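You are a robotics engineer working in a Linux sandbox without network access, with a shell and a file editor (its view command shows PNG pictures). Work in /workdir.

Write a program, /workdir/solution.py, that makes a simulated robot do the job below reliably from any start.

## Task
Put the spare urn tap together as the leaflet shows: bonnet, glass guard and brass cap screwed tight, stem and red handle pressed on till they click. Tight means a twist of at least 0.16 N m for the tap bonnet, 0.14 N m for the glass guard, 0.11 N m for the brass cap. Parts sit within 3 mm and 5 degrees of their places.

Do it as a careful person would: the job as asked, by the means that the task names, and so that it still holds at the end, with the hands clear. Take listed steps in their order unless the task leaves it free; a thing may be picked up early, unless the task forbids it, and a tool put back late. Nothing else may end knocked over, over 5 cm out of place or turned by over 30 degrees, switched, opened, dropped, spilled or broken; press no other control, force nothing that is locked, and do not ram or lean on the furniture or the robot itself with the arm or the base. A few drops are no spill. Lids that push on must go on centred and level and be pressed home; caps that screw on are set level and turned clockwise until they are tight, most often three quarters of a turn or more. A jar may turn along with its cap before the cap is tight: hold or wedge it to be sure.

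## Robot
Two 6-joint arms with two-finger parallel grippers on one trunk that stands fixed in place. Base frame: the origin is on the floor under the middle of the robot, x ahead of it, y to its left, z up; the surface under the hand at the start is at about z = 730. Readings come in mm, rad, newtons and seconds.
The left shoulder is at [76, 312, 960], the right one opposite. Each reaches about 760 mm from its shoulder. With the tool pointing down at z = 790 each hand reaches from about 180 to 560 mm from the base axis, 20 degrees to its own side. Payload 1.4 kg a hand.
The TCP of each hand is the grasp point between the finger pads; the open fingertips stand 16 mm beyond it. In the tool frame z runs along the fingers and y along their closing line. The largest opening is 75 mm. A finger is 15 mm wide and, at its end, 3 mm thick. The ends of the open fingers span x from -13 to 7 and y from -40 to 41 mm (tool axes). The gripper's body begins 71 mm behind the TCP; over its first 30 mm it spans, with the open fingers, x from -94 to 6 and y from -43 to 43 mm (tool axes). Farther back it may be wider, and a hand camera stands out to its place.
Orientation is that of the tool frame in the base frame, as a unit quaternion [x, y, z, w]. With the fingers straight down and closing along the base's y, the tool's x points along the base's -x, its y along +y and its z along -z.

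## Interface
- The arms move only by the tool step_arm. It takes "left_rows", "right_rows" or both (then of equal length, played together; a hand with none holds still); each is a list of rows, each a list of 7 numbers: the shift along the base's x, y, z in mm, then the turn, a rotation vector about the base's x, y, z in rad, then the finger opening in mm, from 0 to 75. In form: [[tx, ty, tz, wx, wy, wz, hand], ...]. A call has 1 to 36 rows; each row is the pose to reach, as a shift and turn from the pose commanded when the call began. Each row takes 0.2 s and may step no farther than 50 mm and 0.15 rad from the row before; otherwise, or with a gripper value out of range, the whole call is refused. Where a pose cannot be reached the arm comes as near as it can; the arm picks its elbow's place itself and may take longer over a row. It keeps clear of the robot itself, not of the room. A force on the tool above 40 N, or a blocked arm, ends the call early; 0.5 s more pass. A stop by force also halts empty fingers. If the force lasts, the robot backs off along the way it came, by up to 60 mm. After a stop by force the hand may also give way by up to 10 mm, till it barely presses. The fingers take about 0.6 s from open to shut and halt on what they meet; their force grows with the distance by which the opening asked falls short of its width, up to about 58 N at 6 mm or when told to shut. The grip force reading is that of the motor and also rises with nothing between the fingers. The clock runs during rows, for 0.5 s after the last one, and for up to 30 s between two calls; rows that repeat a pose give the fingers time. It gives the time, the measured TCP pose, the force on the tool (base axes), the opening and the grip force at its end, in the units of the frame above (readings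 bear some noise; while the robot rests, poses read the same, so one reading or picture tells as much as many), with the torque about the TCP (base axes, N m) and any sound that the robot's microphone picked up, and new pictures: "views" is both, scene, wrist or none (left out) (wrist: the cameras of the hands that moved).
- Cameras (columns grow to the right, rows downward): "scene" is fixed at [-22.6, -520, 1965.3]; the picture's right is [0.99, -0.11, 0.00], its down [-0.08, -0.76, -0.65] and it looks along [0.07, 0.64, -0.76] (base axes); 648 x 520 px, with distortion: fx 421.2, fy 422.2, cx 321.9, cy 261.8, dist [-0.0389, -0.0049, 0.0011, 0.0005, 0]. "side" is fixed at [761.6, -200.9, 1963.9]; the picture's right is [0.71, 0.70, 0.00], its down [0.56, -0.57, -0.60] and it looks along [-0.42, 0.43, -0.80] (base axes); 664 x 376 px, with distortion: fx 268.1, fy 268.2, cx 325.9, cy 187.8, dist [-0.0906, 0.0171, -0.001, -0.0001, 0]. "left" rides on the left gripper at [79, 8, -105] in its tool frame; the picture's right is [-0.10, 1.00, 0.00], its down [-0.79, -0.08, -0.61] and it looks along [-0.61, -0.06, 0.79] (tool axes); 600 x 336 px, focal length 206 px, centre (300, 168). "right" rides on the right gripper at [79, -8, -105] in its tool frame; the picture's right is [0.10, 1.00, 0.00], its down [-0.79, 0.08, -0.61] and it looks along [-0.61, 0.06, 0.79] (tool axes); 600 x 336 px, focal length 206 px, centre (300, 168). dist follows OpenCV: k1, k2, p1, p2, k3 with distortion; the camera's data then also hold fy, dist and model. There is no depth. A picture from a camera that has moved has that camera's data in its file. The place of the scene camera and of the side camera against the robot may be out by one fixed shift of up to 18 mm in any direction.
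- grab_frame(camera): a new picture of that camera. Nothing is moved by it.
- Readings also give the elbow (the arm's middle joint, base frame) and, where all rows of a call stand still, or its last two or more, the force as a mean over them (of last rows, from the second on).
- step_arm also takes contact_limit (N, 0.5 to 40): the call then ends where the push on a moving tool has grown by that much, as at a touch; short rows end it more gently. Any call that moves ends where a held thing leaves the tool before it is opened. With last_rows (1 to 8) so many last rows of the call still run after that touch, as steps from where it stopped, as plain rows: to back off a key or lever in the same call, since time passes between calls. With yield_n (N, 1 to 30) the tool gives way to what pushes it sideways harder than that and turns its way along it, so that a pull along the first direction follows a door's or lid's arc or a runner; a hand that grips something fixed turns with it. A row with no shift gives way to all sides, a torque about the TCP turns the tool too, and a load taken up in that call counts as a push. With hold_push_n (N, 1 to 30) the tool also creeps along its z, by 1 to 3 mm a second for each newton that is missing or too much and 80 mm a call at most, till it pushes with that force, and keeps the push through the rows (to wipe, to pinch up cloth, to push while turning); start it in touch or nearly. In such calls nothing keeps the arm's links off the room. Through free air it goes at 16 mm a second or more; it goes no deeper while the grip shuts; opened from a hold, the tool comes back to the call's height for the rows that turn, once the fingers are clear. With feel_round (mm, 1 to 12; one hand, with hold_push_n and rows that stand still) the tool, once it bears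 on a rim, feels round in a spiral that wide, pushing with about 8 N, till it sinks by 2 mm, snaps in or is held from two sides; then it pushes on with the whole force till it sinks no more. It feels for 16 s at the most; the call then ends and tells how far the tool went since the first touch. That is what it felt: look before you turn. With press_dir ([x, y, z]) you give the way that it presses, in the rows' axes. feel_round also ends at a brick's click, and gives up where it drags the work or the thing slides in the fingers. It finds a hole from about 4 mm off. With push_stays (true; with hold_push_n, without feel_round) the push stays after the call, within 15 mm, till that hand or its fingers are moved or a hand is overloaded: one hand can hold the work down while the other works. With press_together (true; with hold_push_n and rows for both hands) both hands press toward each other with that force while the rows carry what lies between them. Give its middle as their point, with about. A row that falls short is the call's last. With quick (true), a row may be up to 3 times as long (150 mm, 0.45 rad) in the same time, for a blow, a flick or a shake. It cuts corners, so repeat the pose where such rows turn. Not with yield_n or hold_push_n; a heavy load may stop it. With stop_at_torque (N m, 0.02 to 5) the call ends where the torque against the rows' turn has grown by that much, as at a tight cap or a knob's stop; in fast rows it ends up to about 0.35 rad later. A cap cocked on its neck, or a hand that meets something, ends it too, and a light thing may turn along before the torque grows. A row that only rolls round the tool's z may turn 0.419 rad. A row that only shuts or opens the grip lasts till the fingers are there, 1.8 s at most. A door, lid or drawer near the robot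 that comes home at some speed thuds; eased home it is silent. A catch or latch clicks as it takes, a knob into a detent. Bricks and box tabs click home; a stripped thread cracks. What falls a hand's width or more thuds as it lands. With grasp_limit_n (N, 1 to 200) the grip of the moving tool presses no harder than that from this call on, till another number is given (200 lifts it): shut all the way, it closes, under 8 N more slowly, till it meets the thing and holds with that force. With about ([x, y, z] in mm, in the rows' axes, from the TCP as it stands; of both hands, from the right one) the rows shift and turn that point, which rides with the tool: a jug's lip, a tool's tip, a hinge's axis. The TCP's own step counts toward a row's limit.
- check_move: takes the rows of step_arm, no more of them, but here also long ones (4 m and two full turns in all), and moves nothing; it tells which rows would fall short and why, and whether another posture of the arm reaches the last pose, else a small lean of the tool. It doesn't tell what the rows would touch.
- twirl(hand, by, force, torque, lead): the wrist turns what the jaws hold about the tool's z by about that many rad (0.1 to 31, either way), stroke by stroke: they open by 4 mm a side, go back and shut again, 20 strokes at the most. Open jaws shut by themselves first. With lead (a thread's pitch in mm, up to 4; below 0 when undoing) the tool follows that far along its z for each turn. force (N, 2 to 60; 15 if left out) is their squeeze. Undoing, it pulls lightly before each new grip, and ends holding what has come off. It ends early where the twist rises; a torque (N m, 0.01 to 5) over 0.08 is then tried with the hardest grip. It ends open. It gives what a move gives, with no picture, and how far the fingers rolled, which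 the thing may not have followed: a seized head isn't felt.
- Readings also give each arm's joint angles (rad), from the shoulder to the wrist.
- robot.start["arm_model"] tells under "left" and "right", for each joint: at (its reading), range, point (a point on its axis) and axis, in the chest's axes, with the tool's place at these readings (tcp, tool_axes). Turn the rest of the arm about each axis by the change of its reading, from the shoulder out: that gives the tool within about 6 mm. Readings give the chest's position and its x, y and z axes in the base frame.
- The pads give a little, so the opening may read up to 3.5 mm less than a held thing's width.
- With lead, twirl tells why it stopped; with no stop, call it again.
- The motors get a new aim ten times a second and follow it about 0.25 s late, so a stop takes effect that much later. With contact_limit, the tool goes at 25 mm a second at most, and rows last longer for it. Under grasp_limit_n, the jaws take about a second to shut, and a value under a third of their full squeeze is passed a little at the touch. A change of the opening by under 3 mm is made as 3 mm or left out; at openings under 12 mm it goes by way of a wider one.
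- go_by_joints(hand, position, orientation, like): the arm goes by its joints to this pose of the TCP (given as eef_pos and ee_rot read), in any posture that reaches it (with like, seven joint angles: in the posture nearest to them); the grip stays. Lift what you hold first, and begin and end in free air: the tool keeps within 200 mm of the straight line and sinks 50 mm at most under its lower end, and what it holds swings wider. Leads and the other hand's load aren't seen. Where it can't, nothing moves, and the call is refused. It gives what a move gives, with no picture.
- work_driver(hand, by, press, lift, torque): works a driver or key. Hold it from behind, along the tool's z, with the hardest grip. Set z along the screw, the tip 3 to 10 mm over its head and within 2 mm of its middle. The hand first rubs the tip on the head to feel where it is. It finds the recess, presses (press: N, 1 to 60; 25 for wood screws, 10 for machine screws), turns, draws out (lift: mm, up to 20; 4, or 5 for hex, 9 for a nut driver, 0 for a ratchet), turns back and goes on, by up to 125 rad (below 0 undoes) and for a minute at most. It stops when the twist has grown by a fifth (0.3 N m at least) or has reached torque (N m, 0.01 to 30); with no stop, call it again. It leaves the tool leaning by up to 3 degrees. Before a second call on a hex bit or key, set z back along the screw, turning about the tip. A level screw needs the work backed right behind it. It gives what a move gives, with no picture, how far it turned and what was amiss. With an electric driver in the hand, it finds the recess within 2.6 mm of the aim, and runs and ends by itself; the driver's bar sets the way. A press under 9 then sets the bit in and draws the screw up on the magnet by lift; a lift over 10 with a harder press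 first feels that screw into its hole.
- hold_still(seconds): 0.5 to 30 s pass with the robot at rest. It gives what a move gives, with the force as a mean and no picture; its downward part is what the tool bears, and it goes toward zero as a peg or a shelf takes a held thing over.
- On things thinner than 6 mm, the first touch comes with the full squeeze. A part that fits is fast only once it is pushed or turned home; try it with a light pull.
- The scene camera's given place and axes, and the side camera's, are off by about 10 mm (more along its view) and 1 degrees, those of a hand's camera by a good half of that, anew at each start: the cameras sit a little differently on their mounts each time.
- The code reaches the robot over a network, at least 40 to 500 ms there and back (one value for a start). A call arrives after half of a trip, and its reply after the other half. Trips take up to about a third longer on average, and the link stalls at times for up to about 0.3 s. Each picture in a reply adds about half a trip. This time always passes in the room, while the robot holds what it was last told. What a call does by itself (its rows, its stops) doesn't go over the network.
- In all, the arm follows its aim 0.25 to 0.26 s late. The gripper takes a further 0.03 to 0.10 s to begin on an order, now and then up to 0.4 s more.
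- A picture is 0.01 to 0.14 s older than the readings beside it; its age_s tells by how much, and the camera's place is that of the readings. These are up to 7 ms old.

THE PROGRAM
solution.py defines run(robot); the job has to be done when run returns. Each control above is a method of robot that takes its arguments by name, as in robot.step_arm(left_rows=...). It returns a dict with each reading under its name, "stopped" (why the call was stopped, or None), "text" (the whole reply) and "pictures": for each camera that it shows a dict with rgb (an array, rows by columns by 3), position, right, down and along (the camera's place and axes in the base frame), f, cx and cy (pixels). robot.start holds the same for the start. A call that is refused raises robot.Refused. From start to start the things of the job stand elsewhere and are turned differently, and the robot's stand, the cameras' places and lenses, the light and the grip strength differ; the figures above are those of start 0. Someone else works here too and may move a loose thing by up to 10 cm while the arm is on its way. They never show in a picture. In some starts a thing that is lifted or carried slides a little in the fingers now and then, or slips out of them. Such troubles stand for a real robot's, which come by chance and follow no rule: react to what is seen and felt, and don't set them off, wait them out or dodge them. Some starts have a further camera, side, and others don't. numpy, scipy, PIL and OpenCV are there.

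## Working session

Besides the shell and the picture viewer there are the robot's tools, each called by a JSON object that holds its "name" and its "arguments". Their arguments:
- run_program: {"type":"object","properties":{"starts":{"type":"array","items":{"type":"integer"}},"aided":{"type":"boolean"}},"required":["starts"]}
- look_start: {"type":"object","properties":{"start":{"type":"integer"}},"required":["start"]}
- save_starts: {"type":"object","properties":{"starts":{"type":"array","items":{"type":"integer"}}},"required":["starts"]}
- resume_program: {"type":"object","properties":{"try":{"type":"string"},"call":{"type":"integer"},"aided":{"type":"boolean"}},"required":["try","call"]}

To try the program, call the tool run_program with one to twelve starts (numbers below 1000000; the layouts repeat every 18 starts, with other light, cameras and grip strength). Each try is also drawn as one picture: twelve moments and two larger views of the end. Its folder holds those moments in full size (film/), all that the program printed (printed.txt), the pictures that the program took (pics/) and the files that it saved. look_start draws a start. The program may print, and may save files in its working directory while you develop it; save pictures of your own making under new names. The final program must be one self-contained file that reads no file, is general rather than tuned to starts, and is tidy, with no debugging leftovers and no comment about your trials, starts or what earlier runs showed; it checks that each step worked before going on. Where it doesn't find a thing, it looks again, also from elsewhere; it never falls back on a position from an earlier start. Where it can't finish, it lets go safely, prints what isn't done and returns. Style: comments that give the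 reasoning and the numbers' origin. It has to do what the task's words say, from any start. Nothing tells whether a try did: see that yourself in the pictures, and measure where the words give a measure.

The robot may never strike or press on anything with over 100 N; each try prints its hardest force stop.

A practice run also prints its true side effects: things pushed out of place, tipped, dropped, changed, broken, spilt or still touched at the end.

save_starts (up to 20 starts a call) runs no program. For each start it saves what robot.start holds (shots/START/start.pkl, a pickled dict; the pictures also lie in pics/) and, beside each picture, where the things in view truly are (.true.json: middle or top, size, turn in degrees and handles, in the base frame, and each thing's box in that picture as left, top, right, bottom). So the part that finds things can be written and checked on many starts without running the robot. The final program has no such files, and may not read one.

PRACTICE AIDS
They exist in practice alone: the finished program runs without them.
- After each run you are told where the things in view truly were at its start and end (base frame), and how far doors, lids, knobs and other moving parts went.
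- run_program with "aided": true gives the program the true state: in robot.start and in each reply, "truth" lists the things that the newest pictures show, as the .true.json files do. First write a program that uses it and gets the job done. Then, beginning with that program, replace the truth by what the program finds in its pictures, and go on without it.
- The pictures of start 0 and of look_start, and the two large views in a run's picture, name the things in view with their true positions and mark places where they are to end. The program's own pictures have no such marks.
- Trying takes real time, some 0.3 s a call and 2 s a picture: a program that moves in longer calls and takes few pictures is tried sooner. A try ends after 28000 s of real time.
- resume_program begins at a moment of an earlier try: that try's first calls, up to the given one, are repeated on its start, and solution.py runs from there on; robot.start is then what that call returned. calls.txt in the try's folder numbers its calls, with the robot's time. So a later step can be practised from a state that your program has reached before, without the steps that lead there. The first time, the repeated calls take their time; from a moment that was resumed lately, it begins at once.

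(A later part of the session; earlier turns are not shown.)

```bash
cd /workdir && cat src/d_kinematics.py src/e_world.py src/f_arm.py
```

```text
# ----------------------------------------------------------------------------------------------
# Kinematics. The numbers are those of robot.start["arm_model"], with the joints counted about
# +z, +y, +y, +y, +z and +x of the arm stretched out ahead.
# ----------------------------------------------------------------------------------------------
UPPER_ARM, FOREARM = np.array([0, 0, 264.0]), np.array([245.0, 0, 60])
SHOULDER_OUT, WRIST_LINK, WRIST_TO_TCP = 20.0, 74.0, np.array([44, 0, 166.25])
TOOL_AT_REST = np.array([[0, 0, 1.0], [0, 1, 0], [-1, 0, 0]])
JOINT_LOW = np.array([-2.5, -1.53, 0.03, -1.535, -1.535, -2.059])
JOINT_HIGH = np.array([2.5, 2.059, 3.05, 1.535, 1.535, 2.059])
JOINT_STIFFNESS = 1e3 * np.array([330, 330, 330, 13.5, 13.5, 11])  # N mm per rad, from pushing
ECCENTRIC = np.array([0.45, 0.45, 0.45, 0.15, 0.15, 0.15])  # degrees, once per turn of a joint


def facing(azimuth, tilt=0.0, roll=0.0):
    """Tool axes: fingers down, raised by tilt toward azimuth, with the camera under them."""
    return turn(azimuth * Z) @ turn(-tilt * Y) @ np.diag([-1.0, 1, -1]) @ turn(roll * Z)


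class Chain:
    def __init__(self, base):
        self.base = base
        # The readings are truest with the tool pointing down ahead of the shoulder.
        self.usual = self.joint_twists(self.solve(pose(base + [400, 0, -130], facing(0))))[0]
        self.usual[3:] = 0

    def forward(self, q):
        """The tool's pose, and a point on and the direction of each joint's axis."""
        links = (SHOULDER_OUT * X, UPPER_ARM, FOREARM, WRIST_LINK * X, 0 * X, 0 * X)
        R, p, points, axes = np.eye(3), self.base, [], []
        for value, axis, link in zip(q - [0, 0, np.pi / 2, 0, 0, 0], (Z, Y, Y, Y, Z, X), links):
            points.append(p)
            axes.append(R @ axis)
            R = R @ turn(value * axis)
            p = p + R @ link
        R = R @ TOOL_AT_REST
        return pose(p + R @ WRIST_TO_TCP, R), np.array(points), np.array(axes)

    def solve(self, T, strict=True):
        """Joint angles for one tool pose or a stack of them; NaN where it is out of reach."""
        wrist = T[..., :3, 3] - T[..., :3, :3] @ WRIST_TO_TCP - self.base
        swivel = np.arctan2(wrist[..., 1], wrist[..., 0])
        c, s = np.cos(swivel)[..., None], np.sin(swivel)[..., None]
        R = T[..., :3, :3] @ TOOL_AT_REST.T
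        out, side, up = c * R[..., 0, :] + s * R[..., 1, :], c * R[..., 1, :] - s * R[..., 0, :], \
            R[..., 2, :]
        pitch = np.arctan2(-up[..., 0], out[..., 0])
        yaw, roll = np.arcsin(np.clip(side[..., 0], -1, 1)), np.arctan2(-side[..., 2], side[..., 1])
        r = np.hypot(wrist[..., 0], wrist[..., 1]) - SHOULDER_OUT - WRIST_LINK * np.cos(pitch)
        z = wrist[..., 2] + WRIST_LINK * np.sin(pitch)
        a, b = norm(UPPER_ARM), norm(FOREARM)
        cosine = (r * r + z * z - a * a - b * b) / (2 * a * b)
        bend = np.arccos(np.where(abs(cosine) < 1, cosine, np.nan if strict else np.sign(cosine)))
        shoulder = np.arctan2(r, z) - np.arctan2(b * np.sin(bend), a + b * np.cos(bend))
        elbow = bend + np.arctan2(FOREARM[2], FOREARM[0])
        return np.stack([swivel, shoulder, elbow, pitch - shoulder - elbow + np.pi / 2, yaw, roll],
                        -1)

    @staticmethod
    def room(q):
        """The least angle left to a joint's end, or to an elbow too straight to steer by."""
        low = np.maximum(JOINT_LOW, [-9, -9, 0.55, -9, -1.3, -9])
        high = np.minimum(JOINT_HIGH, [9, 9, 2.8, 9, 1.3, 9])
        return np.nan_to_num(np.minimum(q - low, high - q).min(-1), nan=-1.0)

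    def joint_twists(self, q):
        """The tool's twist for one degree at each joint, and the hand's weight on each joint."""
        T, points, axes = self.forward(q)
        weight_at = points[4] + 50 * T[:3, 2]
        load = (np.cross(weight_at - points, -Z) * axes).sum(1) / [1, 400, 400, 100, 100, 100]
        return np.c_[np.cross(axes, T[:3, 3] - points), axes].T * DEG, load

    def error_twists(self, T):
        """The ways in which the true tool may be off its reading T, as columns of twists.

        Each column is one standard deviation (mm, degrees) of what the cameras measure on arms
        of this kind."""
        q = self.solve(T, strict=False)
        joints, load = self.joint_twists(q)
        return np.c_[
            joints * [0.1, 0.1, 0.1, 1, 1, 1],  # a joint's zero is off
            (joints - self.usual) * [0.05, 0.3, 0.3, 2.4, 0.7, 0.8],  # ditto, but the TCP is true
            (joints * load)[:, 1:5] * [0.8, 0.4, 0.3, 0.9],  # sag under the hand's weight
            (joints * np.tanh(10 * load))[:, 3:5] * [1.1, 0.3],  # play, taken up by that weight
            joints * np.sin(q) * ECCENTRIC, joints * np.cos(q) * ECCENTRIC,
            spread(1.2, 0.3, T[:3, :3]),  # the gripper's seat on the wrist
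            lever(T[:3, 3] - self.base) @ spread([0.5, 0.5, 3], 0.7)]  # the arm's, at the table
# ----------------------------------------------------------------------------------------------
# What is known about the bench. The readings of the arms are off by up to 20 mm and 6 degrees,
# so one Kalman filter estimates those errors together with the poses of all things.
# ----------------------------------------------------------------------------------------------
class World:
    def __init__(self):
        self.mean, self.cov = np.zeros(0), np.zeros((0, 0))
        self.things = []

    def claim(self, count):
        """Room in the state for more unknowns, each with a deviation of 1."""
        first = len(self.mean)
        self.mean = np.r_[self.mean, np.zeros(count)]
        self.cov = block_diag(self.cov, np.eye(count))
        return slice(first, first + count)

    def fade(self, slot, kept, doubt):
        """Keeps only a share of what is known of six unknowns, and adds new doubt to them."""
        self.mean[slot] *= kept
        self.cov[slot] *= kept
        self.cov[:, slot] *= kept
        self.cov[slot, slot] += doubt @ doubt.T

    @staticmethod
    def between(thing, other):
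        """How the twist of a thing against another depends on the state."""
        return thing.slopes - lever(thing.T[:3, 3] - other.T[:3, 3]) @ other.slopes

    def doubt(self, thing, other):
        J = self.between(thing, other)
        values, vectors = np.linalg.eigh(J @ self.cov @ J.T)
        return vectors * np.sqrt(np.maximum(values, 0))

    def fit(self, thing, view, start=None):
        """Fits a thing in a view, seeking as widely as its doubt asks for."""
        doubt = self.doubt(thing, view.camera)
        wander = np.hypot(norm(doubt[:3].T @ view.T[:3, :2], 2),
                          norm(doubt[3:], 2) * thing.shape.radius)
        pixels = 2.5 * wander * view.f / norm(thing.place - view.T[:3, 3])
        reaches = [r for r in (24, 17, 12, 9, 7, 5, 4) if r < pixels] + [3, 2, 1.5, 1.5]
        return Fit(thing.shape, [view], thing.T, doubt, start, reaches)

    def learn(self, thing, camera, fit):
        """Takes a fit into the state."""
        sight = thing.T[:3, 3] - camera.T[:3, 3]
        far, shape = norm(sight), thing.shape
        # Edges lie some 0.2 px off with light and blur. That tells most on the distance, which
        # comes from the size in the picture (f is 206 px).
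        slim = np.ptp(shape.corners[:, 0]) / 2
        across, along = far / 800, far * far / 1000 / slim
        floor = spread([across, across, along], 0.08 + np.array([along / 2, along / 2, across])
                       / shape.radius / DEG, swing(Z, sight))
        damp = np.linalg.inv(np.eye(6) + fit.information @ floor @ floor.T)
        H = damp @ fit.information
        pull = damp @ (fit.pull + fit.information @ twist_to(thing.T, fit.T))
        J = self.between(thing, camera)
        shared = self.cov @ J.T
        gain = shared @ np.linalg.inv(np.eye(6) + H @ J @ shared)
        self.mean += gain @ pull
        self.cov -= gain @ H @ shared.T
        self.cov = (self.cov + self.cov.T) / 2
        for each in self.things:
            each.local = moved(each.local, self.mean[each.slot])
            self.mean[each.slot] = 0


class Thing:
    """Something with an estimated pose T. It rides on its holder, or else stays in the room."""

    def __init__(self, world, name, shape):
        self.world, self.name, self.shape = world, name, shape
        self.slot = world.claim(6)
        self.holder, self.local, self.known = None, np.eye(4), False
        world.things.append(self)

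    @property
    def T(self):
        return self.local if self.holder is None else self.holder.T @ self.local

    @property
    def place(self):
        return self.T[:3, 3]

    @property
    def own_axes(self):
        """Turns a twist in the holder's axes into one in the base's."""
        return np.eye(6) if self.holder is None else np.kron(np.eye(2), self.holder.T[:3, :3])

    @property
    def slopes(self):
        J = np.zeros((6, len(self.world.mean)))
        if self.holder is not None:
            J = lever(self.place - self.holder.place) @ self.holder.slopes
        J[:, self.slot] += self.own_axes
        return J

    def put(self, T, doubt, holder=None):
        """Forgets where it was."""
        self.holder, self.known = holder, True
        self.local = T if holder is None else inv(holder.T) @ T
        self.world.fade(self.slot, 0, self.own_axes.T @ doubt)

    def loosen(self, doubt):
        """It may have moved by so much."""
        self.world.fade(self.slot, 1, self.own_axes.T @ doubt)

    def mark(self, other):
        """Stays where another thing is now, and shares its doubt."""
        J, cov = other.slopes, self.world.cov
        self.local, rows = other.T, J @ cov
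        cov[self.slot], cov[:, self.slot] = rows, rows.T
        cov[self.slot, self.slot] = rows @ J.T
# ----------------------------------------------------------------------------------------------
# An arm: where its tool truly is, and how to bring it somewhere
# ----------------------------------------------------------------------------------------------
TOUCH = 3.2  # N upward; the joints' friction makes up to 2.5 N of that reading


class Trouble(Exception):
    """A step did not work."""


def read_pose(reply, side):
    return pose(reply[side + "_eef_pos"], Rotation.from_quat(reply[side + "_ee_rot"]).as_matrix())


def camera_pose(picture):
    axes = np.array([picture["right"], picture["down"], picture["along"]]).T
    return pose(picture["position"], Rotation.from_matrix(axes).as_matrix())


def line(A, B, step=25, swing_step=0.1):
    """Poses along the straight way from A to B, without A."""
    twist = twist_to(A, B)
    count = int(max(norm(twist[:3]) / step, norm(twist[3:]) / swing_step) + 0.999) or 1
    return [moved(A, twist * k / count) for k in range(1, count + 1)]


class Arm:
    UNEVEN = spread(0.8, 0.15)  # what the error model leaves over, from posture to posture

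    def __init__(self, bench, side):
        self.bench, self.world, self.side = bench, bench.world, side
        start = bench.robot.start
        self.sign = 1 if side == "left" else -1
        first, second = start["arm_model"][side]["point"][:2]
        self.chain = Chain(np.array(start["chest position"]) + [first[0], first[1], second[2]])
        self.aim = self.reading = read_pose(start, side)
        self.model = self.world.claim(self.chain.error_twists(self.reading).shape[1])
        self.rest = self.world.claim(6)
        self.world.fade(self.rest, 0, self.UNEVEN)
        self.ordered = 75.0
        self.note(start)
        self.camera = Thing(self.world, "camera", None)
        mount = self.T @ inv(self.reading) @ camera_pose(start["pictures"][side])
        self.camera.put(mount, spread([3.5, 3.5, 8], 0.35, mount[:3, :3]), self)

    def note(self, reply):
        reading = read_pose(reply, self.side)
        twist = twist_to(self.reading, reading)
        kept = np.exp(-norm(twist[:3]) / 80 - norm(twist[3:]) / (25 * DEG))
        self.world.fade(self.rest, kept, np.sqrt(1 - kept ** 2) * self.UNEVEN)
        self.reading, self.errors = reading, self.chain.error_twists(reading)
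        self.opening = reply[self.side + "_opening"]
        self.force = np.array(reply[self.side + "_force"])
        self.torque = np.array(reply[self.side + "_torque"])

    @property
    def T(self):
        mean = self.world.mean
        return moved(self.reading, self.errors @ mean[self.model] + mean[self.rest])

    @property
    def place(self):
        return self.T[:3, 3]

    @property
    def slopes(self):
        J = np.zeros((6, len(self.world.mean)))
        J[:, self.model], J[:, self.rest] = self.errors, np.eye(6)
        return J

    @property
    def shape(self):
        return gripper(round(2 * self.opening) / 2)

    @property
    def load(self):
        """The parts in this hand."""
        return [part for part in self.bench.parts.values() if part.holder is self]

    def reading_at(self, T):
        """What the arm will read when its tool is truly at T."""
        mean, reading = self.world.mean, T
        for _ in range(3):
            error = self.chain.error_twists(reading) @ mean[self.model] + mean[self.rest]
            reading = moved(T, -error)
        return reading

    def room(self, T):
        return self.chain.room(self.chain.solve(self.reading_at(T)))

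    def azimuth(self, point):
        return heading(point - self.chain.base)

    def play(self, aims, opening=None, **options):
        """Sends poses, in the terms of the readings, as rows. Returns the last reply."""
        self.ordered = self.ordered if opening is None else float(np.clip(opening, 0, 75))
        # 20 rows of 0.14 rad stay under half a turn, beyond which rotation vectors jump.
        while True:
            twists = [twist_to(self.aim, aim) for aim in aims[:36]]
            count = next((k for k, t in enumerate(twists) if norm(t[3:]) > 2), len(twists))
            rows = [[*map(float, twist), self.ordered] for twist in twists[:count]]
            reply = self.bench.call("step_arm", **{self.side + "_rows": rows}, **options)
            self.aim, aims = aims[count - 1], aims[count:]
            reply["short"] = self.side + " hand out of reach" in reply["text"]
            if reply["stopped"] or reply["short"] or "hold_push_n" in options:
                self.aim = self.reading  # the robot has taken back the rest of the order
                return reply
            if not aims:
                return reply

    def grip(self, opening, force=200):
        self.play([self.aim], opening, grasp_limit_n=force)

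    def sweep(self, A, B):
        """Poses from A to B with all joints turning evenly, without A."""
        first, last = self.chain.solve(np.array([A, B]), strict=False)
        for count in range(1, 200):
            way = [self.chain.forward(q)[0] for q in np.linspace(first, last, count + 1)]
            steps = np.array([twist_to(*pair) for pair in zip(way, way[1:])])
            if norm(steps[:, :3], axis=1).max() < 40 and norm(steps[:, 3:], axis=1).max() < 0.12:
                return way[1:-1] + [B]

    def slide(self, T, step=20, opening=None, **options):
        """Goes straight to the true pose T."""
        return self.play(line(self.aim, self.reading_at(T), step), opening, **options)

    def correct(self, T, **options):
        """Adds to the order what the tool lacks to be at the true pose T."""
        return self.play(line(self.aim, moved(self.aim, twist_to(self.T, T)), 5, 0.05), **options)

    def settle(self, T, within=0.5):
        """Takes out the 1 to 2 mm that the joints' friction leaves between order and tool."""
        for _ in range(5):
            error = twist_to(self.T, T)
            if norm(error[:3]) < within and norm(error[3:]) < 0.6 * DEG:
                return
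            self.correct(T)

    def glide(self, T, step=3.0):
        """Goes straight to T in short moves, each of which makes up for the one before. Returns
        whether it got there, rather than touching something below on the way."""
        for point in line(self.T, T, step) + [T] * 2:
            if norm(self.place - T[:3, 3]) < 0.6:
                break
            if self.correct(point)["stopped"]:
                raise Trouble(f"the {self.side} arm was stopped")
            if self.force[2] > TOUCH:
                return False
        return True

    def relax(self):
        """Stops pressing."""
        self.play(line(self.aim, self.reading, 5, 0.05))

    def body(self, T):
        """Balls (x, y, z, radius) that cover the hand and the forearm."""
        joints = self.chain.forward(self.chain.solve(T, strict=False))[1]
        hand = [(-4, 0, 0, 30), (-25, 0, -40, 52), (-44, 0, -85, 62), (-44, 0, -150, 45),
                (75, 0, -110, 34), (30, 0, -110, 25)]
        return np.vstack([np.c_[carry(T, np.array(hand)[:, :3]), np.array(hand)[:, 3]],
                          np.c_[np.linspace(joints[2], joints[3], 5), [48] * 5]])

    def apart(self, T, bodies):
        """The least gap between this arm at T and the balls of the other."""
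        mine = self.body(T)
        return (norm(mine[:, None, :3] - bodies[:, :3], axis=2) - mine[:, 3:] - bodies[:, 3]).min()

    def clearance(self, T, opening, things, load=(), floor=TABLE + 30, above=0):
        """The least gap of the hand at T, and of its load, from things and from a floor that is
        high enough to spare parts whose place isn't known."""
        gap = np.inf
        for shape, place in [(bulk(round(opening)), T)] + [(p.shape, T @ p.local) for p in load]:
            corners = carry(place, shape.corners)
            gap = min(gap, corners[:, 2].min() - floor)
            low, high = corners.min(0) - 30, corners.max(0) + 30
            for thing in things:
                points = carry(thing.T, thing.shape.skin)
                points = points[((points > low) & (points < high)).all(1) & (points[:, 2] > above)]
                if len(points):
                    gap = min(gap, shape.distance(carry(inv(place), points)).min())
                    if not above:
                        gap = min(gap, thing.shape.distance(carry(inv(thing.T), corners)).min())
        return gap

    def travel(self, T, opening=None):
        """Goes to the true pose T, rising as high on the way as it takes to touch nothing."""
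        things, load, other = self.bench.obstacles(), self.load, self.bench.other(self)
        bodies = other.body(other.T)
        width = self.opening if opening is None else max(self.opening, opening)
        ends = [self.clearance(end, width, things, load) for end in (self.T, T)]
        best = None
        for rise in (0, 30, 60, 100, 150, 200):
            level = min(self.place[2], T[2, 3]) + rise
            A, B = (shifted(end, max(0, level - end[2, 3]) * Z) for end in (self.T, T))
            if rise and min(self.chain.room(self.chain.solve(np.array([A, B])))) < -0.2:
                continue
            middle = self.sweep(A, B)
            gap = min(min(self.clearance(P, width, things, load), self.apart(P, bodies) + 5)
                      for P in [A] + middle)
            if best is None or gap > best[0] + 2:
                best = gap, A, B
            if gap > (18 if rise else min(18, min(ends) - 0.5)):
                break
        _, A, B = best
        A, B, goal = (self.reading_at(P) for P in (A, B, T))
        way = line(self.aim, A, 30) + self.sweep(A, B) + line(B, goal, 30)
        reply = self.play(way, opening)
        if reply["stopped"] or reply["short"] and self.slide(T)["short"]:
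            raise Trouble(f"the {self.side} arm was stopped on its way")
```

```bash
cd /workdir && cat src/g_bench.py src/h_plan.py
```

```text
# ----------------------------------------------------------------------------------------------
# The bench: looking, and finding things
# ----------------------------------------------------------------------------------------------
def on_table(shift, rotation):
    """The doubt of a thing that can only slide and turn on the table."""
    return spread([shift, shift, 0.2], np.array([0.02, 0.02, rotation]))


def spots(views, material, size, level, count, middle, extent):
    """The poses at which a patch of this colour and size, at this height, suits the views."""
    cell = np.clip(min(size) / 6, 2, 4)
    xs, ys = (np.arange(-e, e, cell) + m for m, e in zip(middle, extent))
    grid = np.stack([*np.meshgrid(xs, ys), np.full((len(ys), len(xs)), level)], -1)
    votes, weights = 0, 0.4 if len(views) > 1 else 1e-3
    for view in views:
        coarse = view.open_to(grid[::2, ::2].reshape(-1, 3)).reshape(len(ys[::2]), -1)
        coarse = cv2.erode(coarse.astype(np.uint8), None)
        weight = np.kron(coarse, np.ones((2, 2)))[:len(ys), :len(xs)] * (
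            200 / norm(grid - view.T[:3, 3], axis=2)) ** 2
        votes = votes + weight * (sample(view.likeness(material), view.project(grid)) - 0.2)
        weights = weights + weight
    half = int(np.hypot(*size) / 2 / cell) + 5
    u, v = np.meshgrid(*[np.arange(-half, half + 1) * cell] * 2)
    yaws = np.arange(0, 180, 180 if size[0] == size[1] else 7.5) * DEG
    scores = []
    for yaw in yaws:
        beyond = np.maximum(abs(u * np.cos(yaw) + v * np.sin(yaw)) - size[0] / 2,
                            abs(v * np.cos(yaw) - u * np.sin(yaw)) - size[1] / 2)
        inside, rim = beyond <= 0, (beyond > 2) & (beyond < 10)
        scores.append(cv2.filter2D(votes / weights, -1, inside / inside.sum() - rim / rim.sum() / 2,
                                   borderType=cv2.BORDER_CONSTANT))
    scores, found = np.array(scores), []
    while len(found) < count and scores.max() > 0.1:
        k, row, column = np.unravel_index(scores.argmax(), scores.shape)
        found.append(pose(grid[row, column], turn(yaws[k] * Z)))
        scores[:, norm(grid - grid[row, column], axis=2) < max(0.6 * size[0], 15)] = 0
    return found


class Bench:
    AREA = (480, 0), (230, 500)  # middle and half size of the part of the table that is searched

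    def __init__(self, robot):
        self.robot, self.world = robot, World()
        self.stand = Thing(self.world, "stand", STAND)
        self.boards = [Thing(self.world, "board", shape) for shape in BOARDS]
        self.parts = {name: Thing(self.world, name, shape) for name, shape in PARTS.items()}
        self.arms = [Arm(self, side) for side in ("left", "right")]
        self.views = []

    def call(self, control, **arguments):
        reply = getattr(self.robot, control)(**arguments)
        for arm in self.arms:
            arm.note(reply)
        return reply

    def other(self, arm):
        return self.arms[arm is self.arms[0]]

    def thing(self, name):
        return self.stand if name == "stand" else self.parts[name]

    def surround(self, neck):
        return self.stand

    def obstacles(self, *but):
        return [thing for thing in [self.stand, *self.boards, *self.parts.values()]
                if thing.known and not isinstance(thing.holder, Arm) and thing not in but]

    def snap(self, arm):
        """A new picture. The filter goes on improving the poses of the last sixteen."""
        view = View(self.robot.grab_frame(camera=arm.side)["pictures"][arm.side], arm.camera.T)
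        view.camera = self.views.pop(0).camera if len(self.views) == 16 else Thing(
            self.world, "view", None)
        view.camera.mark(arm.camera)
        other = self.other(arm)
        view.hands = [(arm.shape, inv(arm.camera.local)),
                      (bulk(round(other.opening)), inv(view.T) @ other.T)]
        self.views.append(view)
        return self.stage(view)

    def stage(self, view):
        """Brings a view's pose and screens up to date with the estimates."""
        view.T = view.camera.T
        view.screens = [(shape, view.T @ T) for shape, T in view.hands] + [
            (thing.shape, thing.T) for thing in [self.stand, *self.boards, *self.parts.values()]
            if thing.known]
        return view

    def sight(self, view, thing, least=0.4):
        """Learns from a thing's edges in a view, if they are where they can be."""
        depth = carry(inv(self.stage(view).T), thing.place)[2]
        if not thing.known or depth < 40 or not view.within(
                view.project(thing.place), -view.f * thing.shape.radius / depth / 2):
            return Fit(thing.shape, [], thing.T, np.eye(6), reaches=())
        fit = self.world.fit(thing, view)
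        fit.good = fit.support >= least and fit.seen >= 0.15
        if fit.good:
            self.world.learn(thing, view.camera, fit)
        return fit

    def look(self, arm):
        """A picture, with its pose set right by the stand and the boards in it."""
        view = self.snap(arm)
        fixtures = sorted([self.stand, *self.boards],
                          key=lambda thing: norm(thing.place - arm.place))
        view.fits = {thing: self.sight(view, thing) for thing in fixtures}
        return self.stage(view)

    def calibrate(self, arm):
        """Finds the camera's seat on the hand from the outline of the fingers."""
        view = self.snap(arm)
        self.views.pop()
        fingers = Thing(self.world, "fingers", Shape(finger_solids(arm.opening)))
        fingers.put(arm.T, spread(0.1, 0.02), arm)
        doubt = self.world.doubt(fingers, arm.camera)
        fits = []
        for depth in (-10, 0, 10):  # the seat is least sure along the line of sight
            start = shifted(arm.T, view.T[:3, 2] * depth)
            view.screens = [(Shape([PALM]), start)]
            fits.append(Fit(fingers.shape, [view], arm.T, doubt, start,
                            (20, 14, 10, 7, 5, 3.1, 3.1, 3.1)))
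        fit = max(fits, key=lambda f: f.support)
        if fit.support > 0.4:
            self.world.learn(fingers, arm.camera, fit)
        return fit

    def viewpoint(self, arm, point, distance, azimuth, tilt, roll=0.0, off=18 * DEG, aside=0.0):
        """The tool's pose for seeing a point just beyond the fingertips, which are 33 degrees
        off the tool's z as seen from the camera."""
        R = facing(azimuth, tilt, roll)
        sight = turn(-off * Y) @ [0, np.sin(aside), np.cos(aside)]
        return pose(point - R @ (distance * sight + arm.camera.local[:3, 3]), R)

    def vantage(self, arm, points, merit, distances, ignored=()):
        """The tool's pose from which its camera sees these points best; merit rates the lines of
        sight. None if there is no such pose."""
        middle, other, things = points.mean(0), self.other(arm), self.obstacles()
        bodies = other.body(other.T)
        tools = np.array([
            self.viewpoint(arm, middle, distance, arm.azimuth(middle) + azimuth * DEG, tilt * DEG,
                           aside=aside * DEG) for distance, azimuth, tilt, aside in
            product(distances, range(-75, 76, 15), range(-15, 70, 12), (-35, 0, 35))])
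        sights = middle - (tools @ arm.camera.local)[:, :3, 3]
        scores = merit(sights / norm(sights, axis=1)[:, None]) / norm(sights, axis=1)
        scores *= ramp(arm.chain.room(arm.chain.solve(tools)), 0.1, 0.3)
        probe, best, chosen = copy(self.views[-1]), 0, None
        for k in np.argsort(-scores):
            T = tools[k]
            if scores[k] <= best:
                break
            if arm.apart(T, bodies) < 30 or arm.clearance(T, arm.opening, things) < 20:
                continue
            probe.T = T @ arm.camera.local
            probe.screens = [(arm.shape, T), (bulk(round(other.opening)), other.T)] + [
                (thing.shape, thing.T) for thing in things if thing not in ignored]
            score = scores[k] * probe.open_to(points).mean() ** 2
            if score > best:
                best, chosen = score, T
        return chosen

    def find_fixture(self, view, thing, guesses):
        """Tries guesses of a fixture's pose, and learns from the one that fits best."""
        best, least = None, 0.45
        for guess in guesses:
            thing.put(pose([*guess[:2, 3], TABLE], guess[:3, :3]), on_table(0, 0))
            lean = self.world.doubt(thing, view.camera) * np.c_[[0, 0, 1, 1, 1, 0]]
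            fit = Fit(thing.shape, [view], thing.T, np.c_[on_table(8, 4), lean],
                      reaches=(12, 9, 7, 5, 4, 3, 2, 1.5, 1.5))
            if fit.support > least and fit.seen > 0.35:
                best, least = fit, fit.support
        thing.known = best is not None
        if thing.known:
            thing.put(pose([*best.T[:2, 3], TABLE], turn(heading(best.T[:3, 0]) * Z)),
                      on_table(40, 10))
            self.world.learn(thing, view.camera, best)
        self.stage(view)
        return thing.known

    def find_stand(self, view):
        guesses = [T @ pose(axes=turn(k * np.pi / 2 * Z)) for k in range(4)
                   for T in spots([view], "green", (140, 122), TABLE + 13, 1, *self.AREA)]
        return self.find_fixture(view, self.stand, guesses)

    def find_board(self, view, sign):
        """Finds the board on one side of the robot."""
        guesses = [pose(T[:3, 3], turn(wrap(heading(T[:3, 0]), np.pi) * Z))
                   for T in spots([view], "blue", (200, 160), TABLE + BOARD_TOP, 2, *self.AREA)
                   if T[1, 3] * sign > 0]
        return self.find_fixture(view, self.boards[sign < 0], guesses)

    def ground(self, point):
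        """The height of what a part at this point would rest on."""
        for fixture in [self.stand, *self.boards]:
            corners = fixture.shape.solids[0][1]
            if fixture.known and (abs(carry(inv(fixture.T), point)) < corners.max(0))[:2].all():
                return TABLE + corners[:, 2].max() + 0.2
        return TABLE

    def guesses(self, part, views, middle, extent, count):
        """Poses in which a part may stand or lie, going by the colours in some views."""
        shape, material = part.shape, part.shape.materials[0]
        length, width = np.ptp(shape.corners[:, 2]), np.ptp(shape.corners[:, 0])
        slim = 2 * np.median(norm(shape.skin[:, :2], axis=1))
        squat = bool(length < 2.2 * width)
        ways = []
        for T in spots(views, material, (slim, slim) if squat else (length, slim),
                       TABLE + 6 + width / 2, count, middle, extent):
            lying = [turn(a * Z) for a in np.arange(0, 360, 30) * DEG] if squat else [
                T[:3, :3], T[:3, :3] @ turn(np.pi * Z)]
            # The handle lies on its wide face, across which its x runs.
            ways += [(T, R @ turn(np.pi / 2 * Y) @ turn(np.pi / 2 * Z), width) for R in lying]
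        for T in spots(views, material, (slim, slim), TABLE + 6 + length / 2,
                       count if squat else 2, middle, extent):
            leans = [turn(20 * DEG * turn(a * Z) @ X) for a in np.arange(0, 360, 90) * DEG]
            ways += [(T, R, length) for R in [np.eye(3), turn(np.pi * X)] + leans * squat]
        poses = [pose([*T[:2, 3], self.ground(T[:3, 3]) + tall / 2], R) for T, R, tall in ways]
        return [T for T in poses if all(
            thing.shape.distance(carry(inv(thing.T), T[None, :3, 3]))[0] > 0
            for thing in self.obstacles(part))]

    def search(self, part, views, middle=AREA[0], extent=AREA[1], count=3):
        """Fits of a loose part in some views, best first."""
        part.known, was_known = False, part.known
        for view in views:
            self.stage(view)

        def fit(guess, start, reaches, most, number):
            near = sorted((view for view in views if view.open_to(guess[None, :3, 3])[0]),
                          key=lambda view: norm(view.T[:3, 3] - guess[:3, 3]))[:number]
            # A thing's turn about its own axis hardly shows, so that is left as guessed.
            found = Fit(part.shape, near, guess, spread(4, np.array([12, 12, 1]), guess[:3, :3]),
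                        start, reaches, most)
            found.guess = guess
            return found

        def best(fits, count):
            kept = []
            for found in sorted(fits, key=lambda found: -found.support):
                if found.seen > 0.4 and not any(
                        norm(found.T[:3, 3] - other.T[:3, 3]) < 2
                        and angle(found.T[:3, 2], other.T[:3, 2]) < 10 * DEG for other in kept):
                    kept.append(found)
            return kept[:count]

        guesses = self.guesses(part, views, middle, extent, count) + [part.T] * was_known
        fits = best([fit(guess, guess, (7, 5, 3), 70, 2) for guess in guesses], 5)
        # The ends may have been mixed up, or the fit may hang on an edge beside the true one.
        flip = pose(axes=turn(np.pi * X))
        starts = [(f.guess, f.T) for f in fits] + [(f.T @ flip, f.T @ flip) for f in fits[:2]] + [
            (f.guess, shifted(f.T, 5 * way)) for f in fits[:2] for way in (Z, -Z)]
        fits = [fit(*start, (6, 4, 3, 2, 2, 1.5, 1.5), 150, 3) for start in starts]
        part.known = was_known
        return best(fits, 8)
# ----------------------------------------------------------------------------------------------
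# The steps of the leaflet, and the choice of how to hold each part
# ----------------------------------------------------------------------------------------------
class Step:
    """How one part is fitted. Heights are in mm above the table.

    neck is the axis that it goes on, and home the height of its middle once it is fitted. gates
    are the tight places on its way down, as (what it meets, that thing's point, the height on
    the part's own axis that meets it). grips are the heights on its axis where it can be held,
    each with a cost. finish is "drop", "click" or "screw"."""

    def __init__(self, name, neck, home, gates, grips, squeeze, finish, tight=0.0):
        self.name, self.neck, self.home, self.gates = name, neck, home, gates
        self.grips, self.squeeze, self.finish, self.tight = grips, squeeze, finish, tight


STEPS = [
    Step("seat", TAP_NECK, 80, [("stand", TAP_NECK, -10)], {9: 0, 6: 0.5}, 12, "drop"),
    Step("stem", TAP_NECK, 106, [("seat", 14 * Z, -28.5)], {1: 0, 10: 0, 20: 0.3}, 25, "click"),
    Step("spring", TAP_NECK, 105, [("stem", 28.5 * Z, -7.7)], {4: 0, 6: 0.3}, 10, "drop"),
    Step("bonnet", TAP_NECK, 96, [("stem", 28.5 * Z, 15), ("stand", TAP_NECK, -20)],
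         {14: 0, -5: 0.3}, 25, "screw", 0.16),
    Step("handle", TAP_NECK, 153, [("stem", 28.5 * Z, -28)], {5: 0, 16: 0.3, -5: 0.3}, 25, "click"),
    Step("bush", GLASS_NECK, 83, [("stand", GLASS_NECK, -6.9)], {6: 0}, 12, "drop"),
    Step("tube", GLASS_NECK, 123, [("bush", 6.9 * Z, -45)], {15: 0, 30: 0.2, 0: 0.3}, 15, "drop"),
    Step("guard", GLASS_NECK, 128, [("tube", 45 * Z, -48.5), ("stand", GLASS_NECK, -48.5)],
         {5: 0, 20: 0.3, 33: 0.8}, 35, "screw", 0.14),
    Step("cap", GLASS_NECK, 177, [("guard", 48.5 * Z, -8)], {3: 0}, 25, "screw", 0.11)]
SPINS = np.array([pose(axes=turn(a * Z)) for a in np.arange(0, 360, 10) * DEG])
REGRASP = 3.0  # the cost of setting a part down and taking it anew


def backed(T, share=1.0):
    """A pose on the way by which the fingers come to a part and leave it: back and up."""
    return shifted(T, share * (30 * Z - 20 * T[:3, 2]))


def girth(shape, height, spin=np.eye(4)):
    """A part's width between the pads, which span some 10 mm of it."""
    points = shape.skin[abs(shape.skin[:, 2] - height) < 5]
    return np.ptp(points @ spin[:3, 1])


class Grasp:
    """A way to hold a part. held is the part's pose in the tool's frame, but for its spin."""

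    def __init__(self, arm, held, width, cost=0.0):
        self.arm, self.held, self.width, self.cost = arm, held, width, cost
        self.opening = width + 11

    @classmethod
    def all(cls, arms, step):
        """The pads close across the part's axis, whose lower end leans from the fingers' way
        toward the camera. The deeper the part lies between the pads, the safer it is."""
        shape = PARTS[step.name]
        return [cls(arm, pose((-1.5, 0, depth), turn((lean + 180) * DEG * Y)) @ pose(-height * Z),
                    girth(shape, height, SPINS[9]), cost + (depth - 8) / 8)
                for arm in arms for lean in np.arange(-172.5, 180, 7.5)
                for height, cost in step.grips.items() for depth in (8, 11, 13.5)]

    def tools(self, P, spins=SPINS):
        """The tool's poses with the part at P (one pose or a stack), for each spin."""
        return P[..., None, :, :] @ spins @ inv(self.held)

    def strain(self, tools):
        """The cost of tool poses by joints and table alone."""
        chain = self.arm.chain
        q = chain.solve(tools)
        room = chain.room(q)
        corners = bulk(round(self.opening)).hull
        low = (tools[..., 2, :3] @ corners.T).min(-1) + tools[..., 2, 3] - TABLE
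        cost = 0.2 / np.maximum(room, 0.01) + 0.5 * q[..., 4] ** 2 + 0.1 * q[..., 5] ** 2
        return np.where((room > 0.08) & (low > 0.5), cost, np.inf)

    def crowding(self, T, things):
        """The cost of the hand's nearness to things, at T and on its way there."""
        cost = 0.0
        for at in (T, backed(T, 0.3), backed(T)):
            for thing in things:
                gap = self.arm.clearance(at, self.opening, [thing], floor=0)
                if thing.shape in BOARDS:  # the fingertips may come close to what a part lies on
                    gap = min(gap + 4, self.arm.clearance(at, self.opening, [thing], floor=0,
                                                          above=TABLE + BOARD_TOP + 2))
                if gap < (-4 if thing.name in PARTS and thing.holder is None else 2):
                    return np.inf
                cost = max(cost, max(0, 6 - gap) ** 2 / 8)
        return cost

    def best(self, poses, things, spins=SPINS, limit=np.inf):
        """The cheapest spin for holding the part at all these poses: its cost, and the tool's
        pose at the last of them."""
        tools = self.tools(np.array(poses), spins)
        strain = self.strain(tools).max(0)
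        best = np.inf, None
        for k in np.argsort(strain):
            if strain[k] >= min(limit, best[0]):
                break
            cost = strain[k] + self.crowding(tools[-1, k], things)
            if cost < best[0]:
                best = cost, tools[-1, k]
        return best


class Plan:
    """How a part gets from where it lies to its place: in one grasp, or by way of the table.

    The necks are far out, so the hand must lean forward there by 30 degrees or more. A part that
    can't be taken in such a grasp is first laid on the free table, turned to suit."""

    def __init__(self, bench, step):
        self.bench, self.step, self.part = bench, step, bench.parts[step.name]
        self.things = bench.obstacles(self.part)
        self.grasps = Grasp.all(bench.arms, step)
        self.spins = SPINS[::9] if step.name == "handle" else SPINS
        self.rests = self.free_rests()
        own = np.array([grasp.cost for grasp in self.grasps])[:, None]
        self.rest_costs = np.array([grasp.strain(grasp.tools(self.rests, self.spins[::1])).min(1)
                                    for grasp in self.grasps]) + own
        self.final = np.array([self.fitting(grasp)[0] for grasp in self.grasps])
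        self.to_go = self.final
        for _ in range(3):
            self.worth = REGRASP + (self.rest_costs + self.to_go[:, None]).min(0)
            self.to_go = np.minimum(self.final, (self.rest_costs + self.worth).min(1))

    def free_rests(self):
        """Poses in which the part can be left on the free table in front of the boards."""
        corners = self.part.shape.corners
        ways = [turn(a * Z) @ turn(np.pi / 2 * Y) @ turn(np.pi / 2 * Z)
                for a in np.arange(0, 360, 30) * DEG]
        if np.ptp(corners[:, 2]) < 1.5 * np.ptp(corners[:, 0]):
            ways.append(np.eye(3))
        places = [np.array([x, y, TABLE]) for x, y in
                  ((290, 0), (300, 170), (300, -170), (310, 300), (310, -300))]
        return np.array([pose(place - (corners @ R[2]).min() * Z, R) for R in ways
                         for place in places if all(
            thing.shape.distance(carry(inv(thing.T), [place]))[0] > 60 for thing in self.things)])

    def at_height(self, height):
        return self.bench.stand.T @ pose([*self.step.neck[:2], height])

    def lowest(self, grasp):
        """The height of the part's middle when it is home or the fingers are on the neck."""
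        tips = carry(inv(grasp.held), gripper(round(grasp.width)).corners)
        tips = tips[norm(tips[:, :2], axis=1) < 30]
        return max(self.step.home, self.step.neck[2] + 2 - tips[:, 2].min())

    def fitting(self, grasp):
        """The cost of fitting the part in this grasp, and the tool's pose at the end of it."""
        lean = angle(-grasp.held[:3, 2], Z)
        if lean > 100 * DEG:
            return np.inf, None
        thing, point, meets = self.step.gates[0]
        top = carry(self.bench.thing(thing).T, point)[2] - TABLE - self.part.shape.corners[:, 2].min()
        things = [thing for thing in self.things if thing is not self.bench.stand] + [
            self.bench.surround(self.step.neck)]
        cost, T = grasp.best([self.at_height(top + 20), self.at_height(self.lowest(grasp))], things)
        return cost + lean ** 2, T

    def take(self):
        """The grasp to take the part in, and the tool's pose for it."""
        P = self.part.T
        poses = [shifted(P, 30 * Z), P]
        bounds = self.to_go + [grasp.cost + grasp.strain(grasp.tools(np.array(poses), self.spins)
                                                         ).max(0).min() for grasp in self.grasps]
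        best = np.inf, None, None
        for k in np.argsort(bounds):
            if bounds[k] >= best[0]:
                break
            grasp, rest = self.grasps[k], self.to_go[k] + self.grasps[k].cost
            cost, T = grasp.best(poses, self.things, self.spins, best[0] - rest)
            if cost + rest < best[0]:
                best = cost + rest, grasp, T
        if best[1] is None:
            raise Trouble(f"no hand can take the {self.part.name} where it lies")
        self.cost = best[0]
        return best[1:]

    def leave(self, grasp):
        """The cost of going on by way of the table, and the tool's pose for setting down."""
        best = np.inf, None
        for k in np.argsort(self.worth):
            cost, T = grasp.best([self.rests[k]], self.things, self.spins, best[0] - self.worth[k])
            if cost + self.worth[k] < best[0]:
                best = cost + self.worth[k], T
        return best
```

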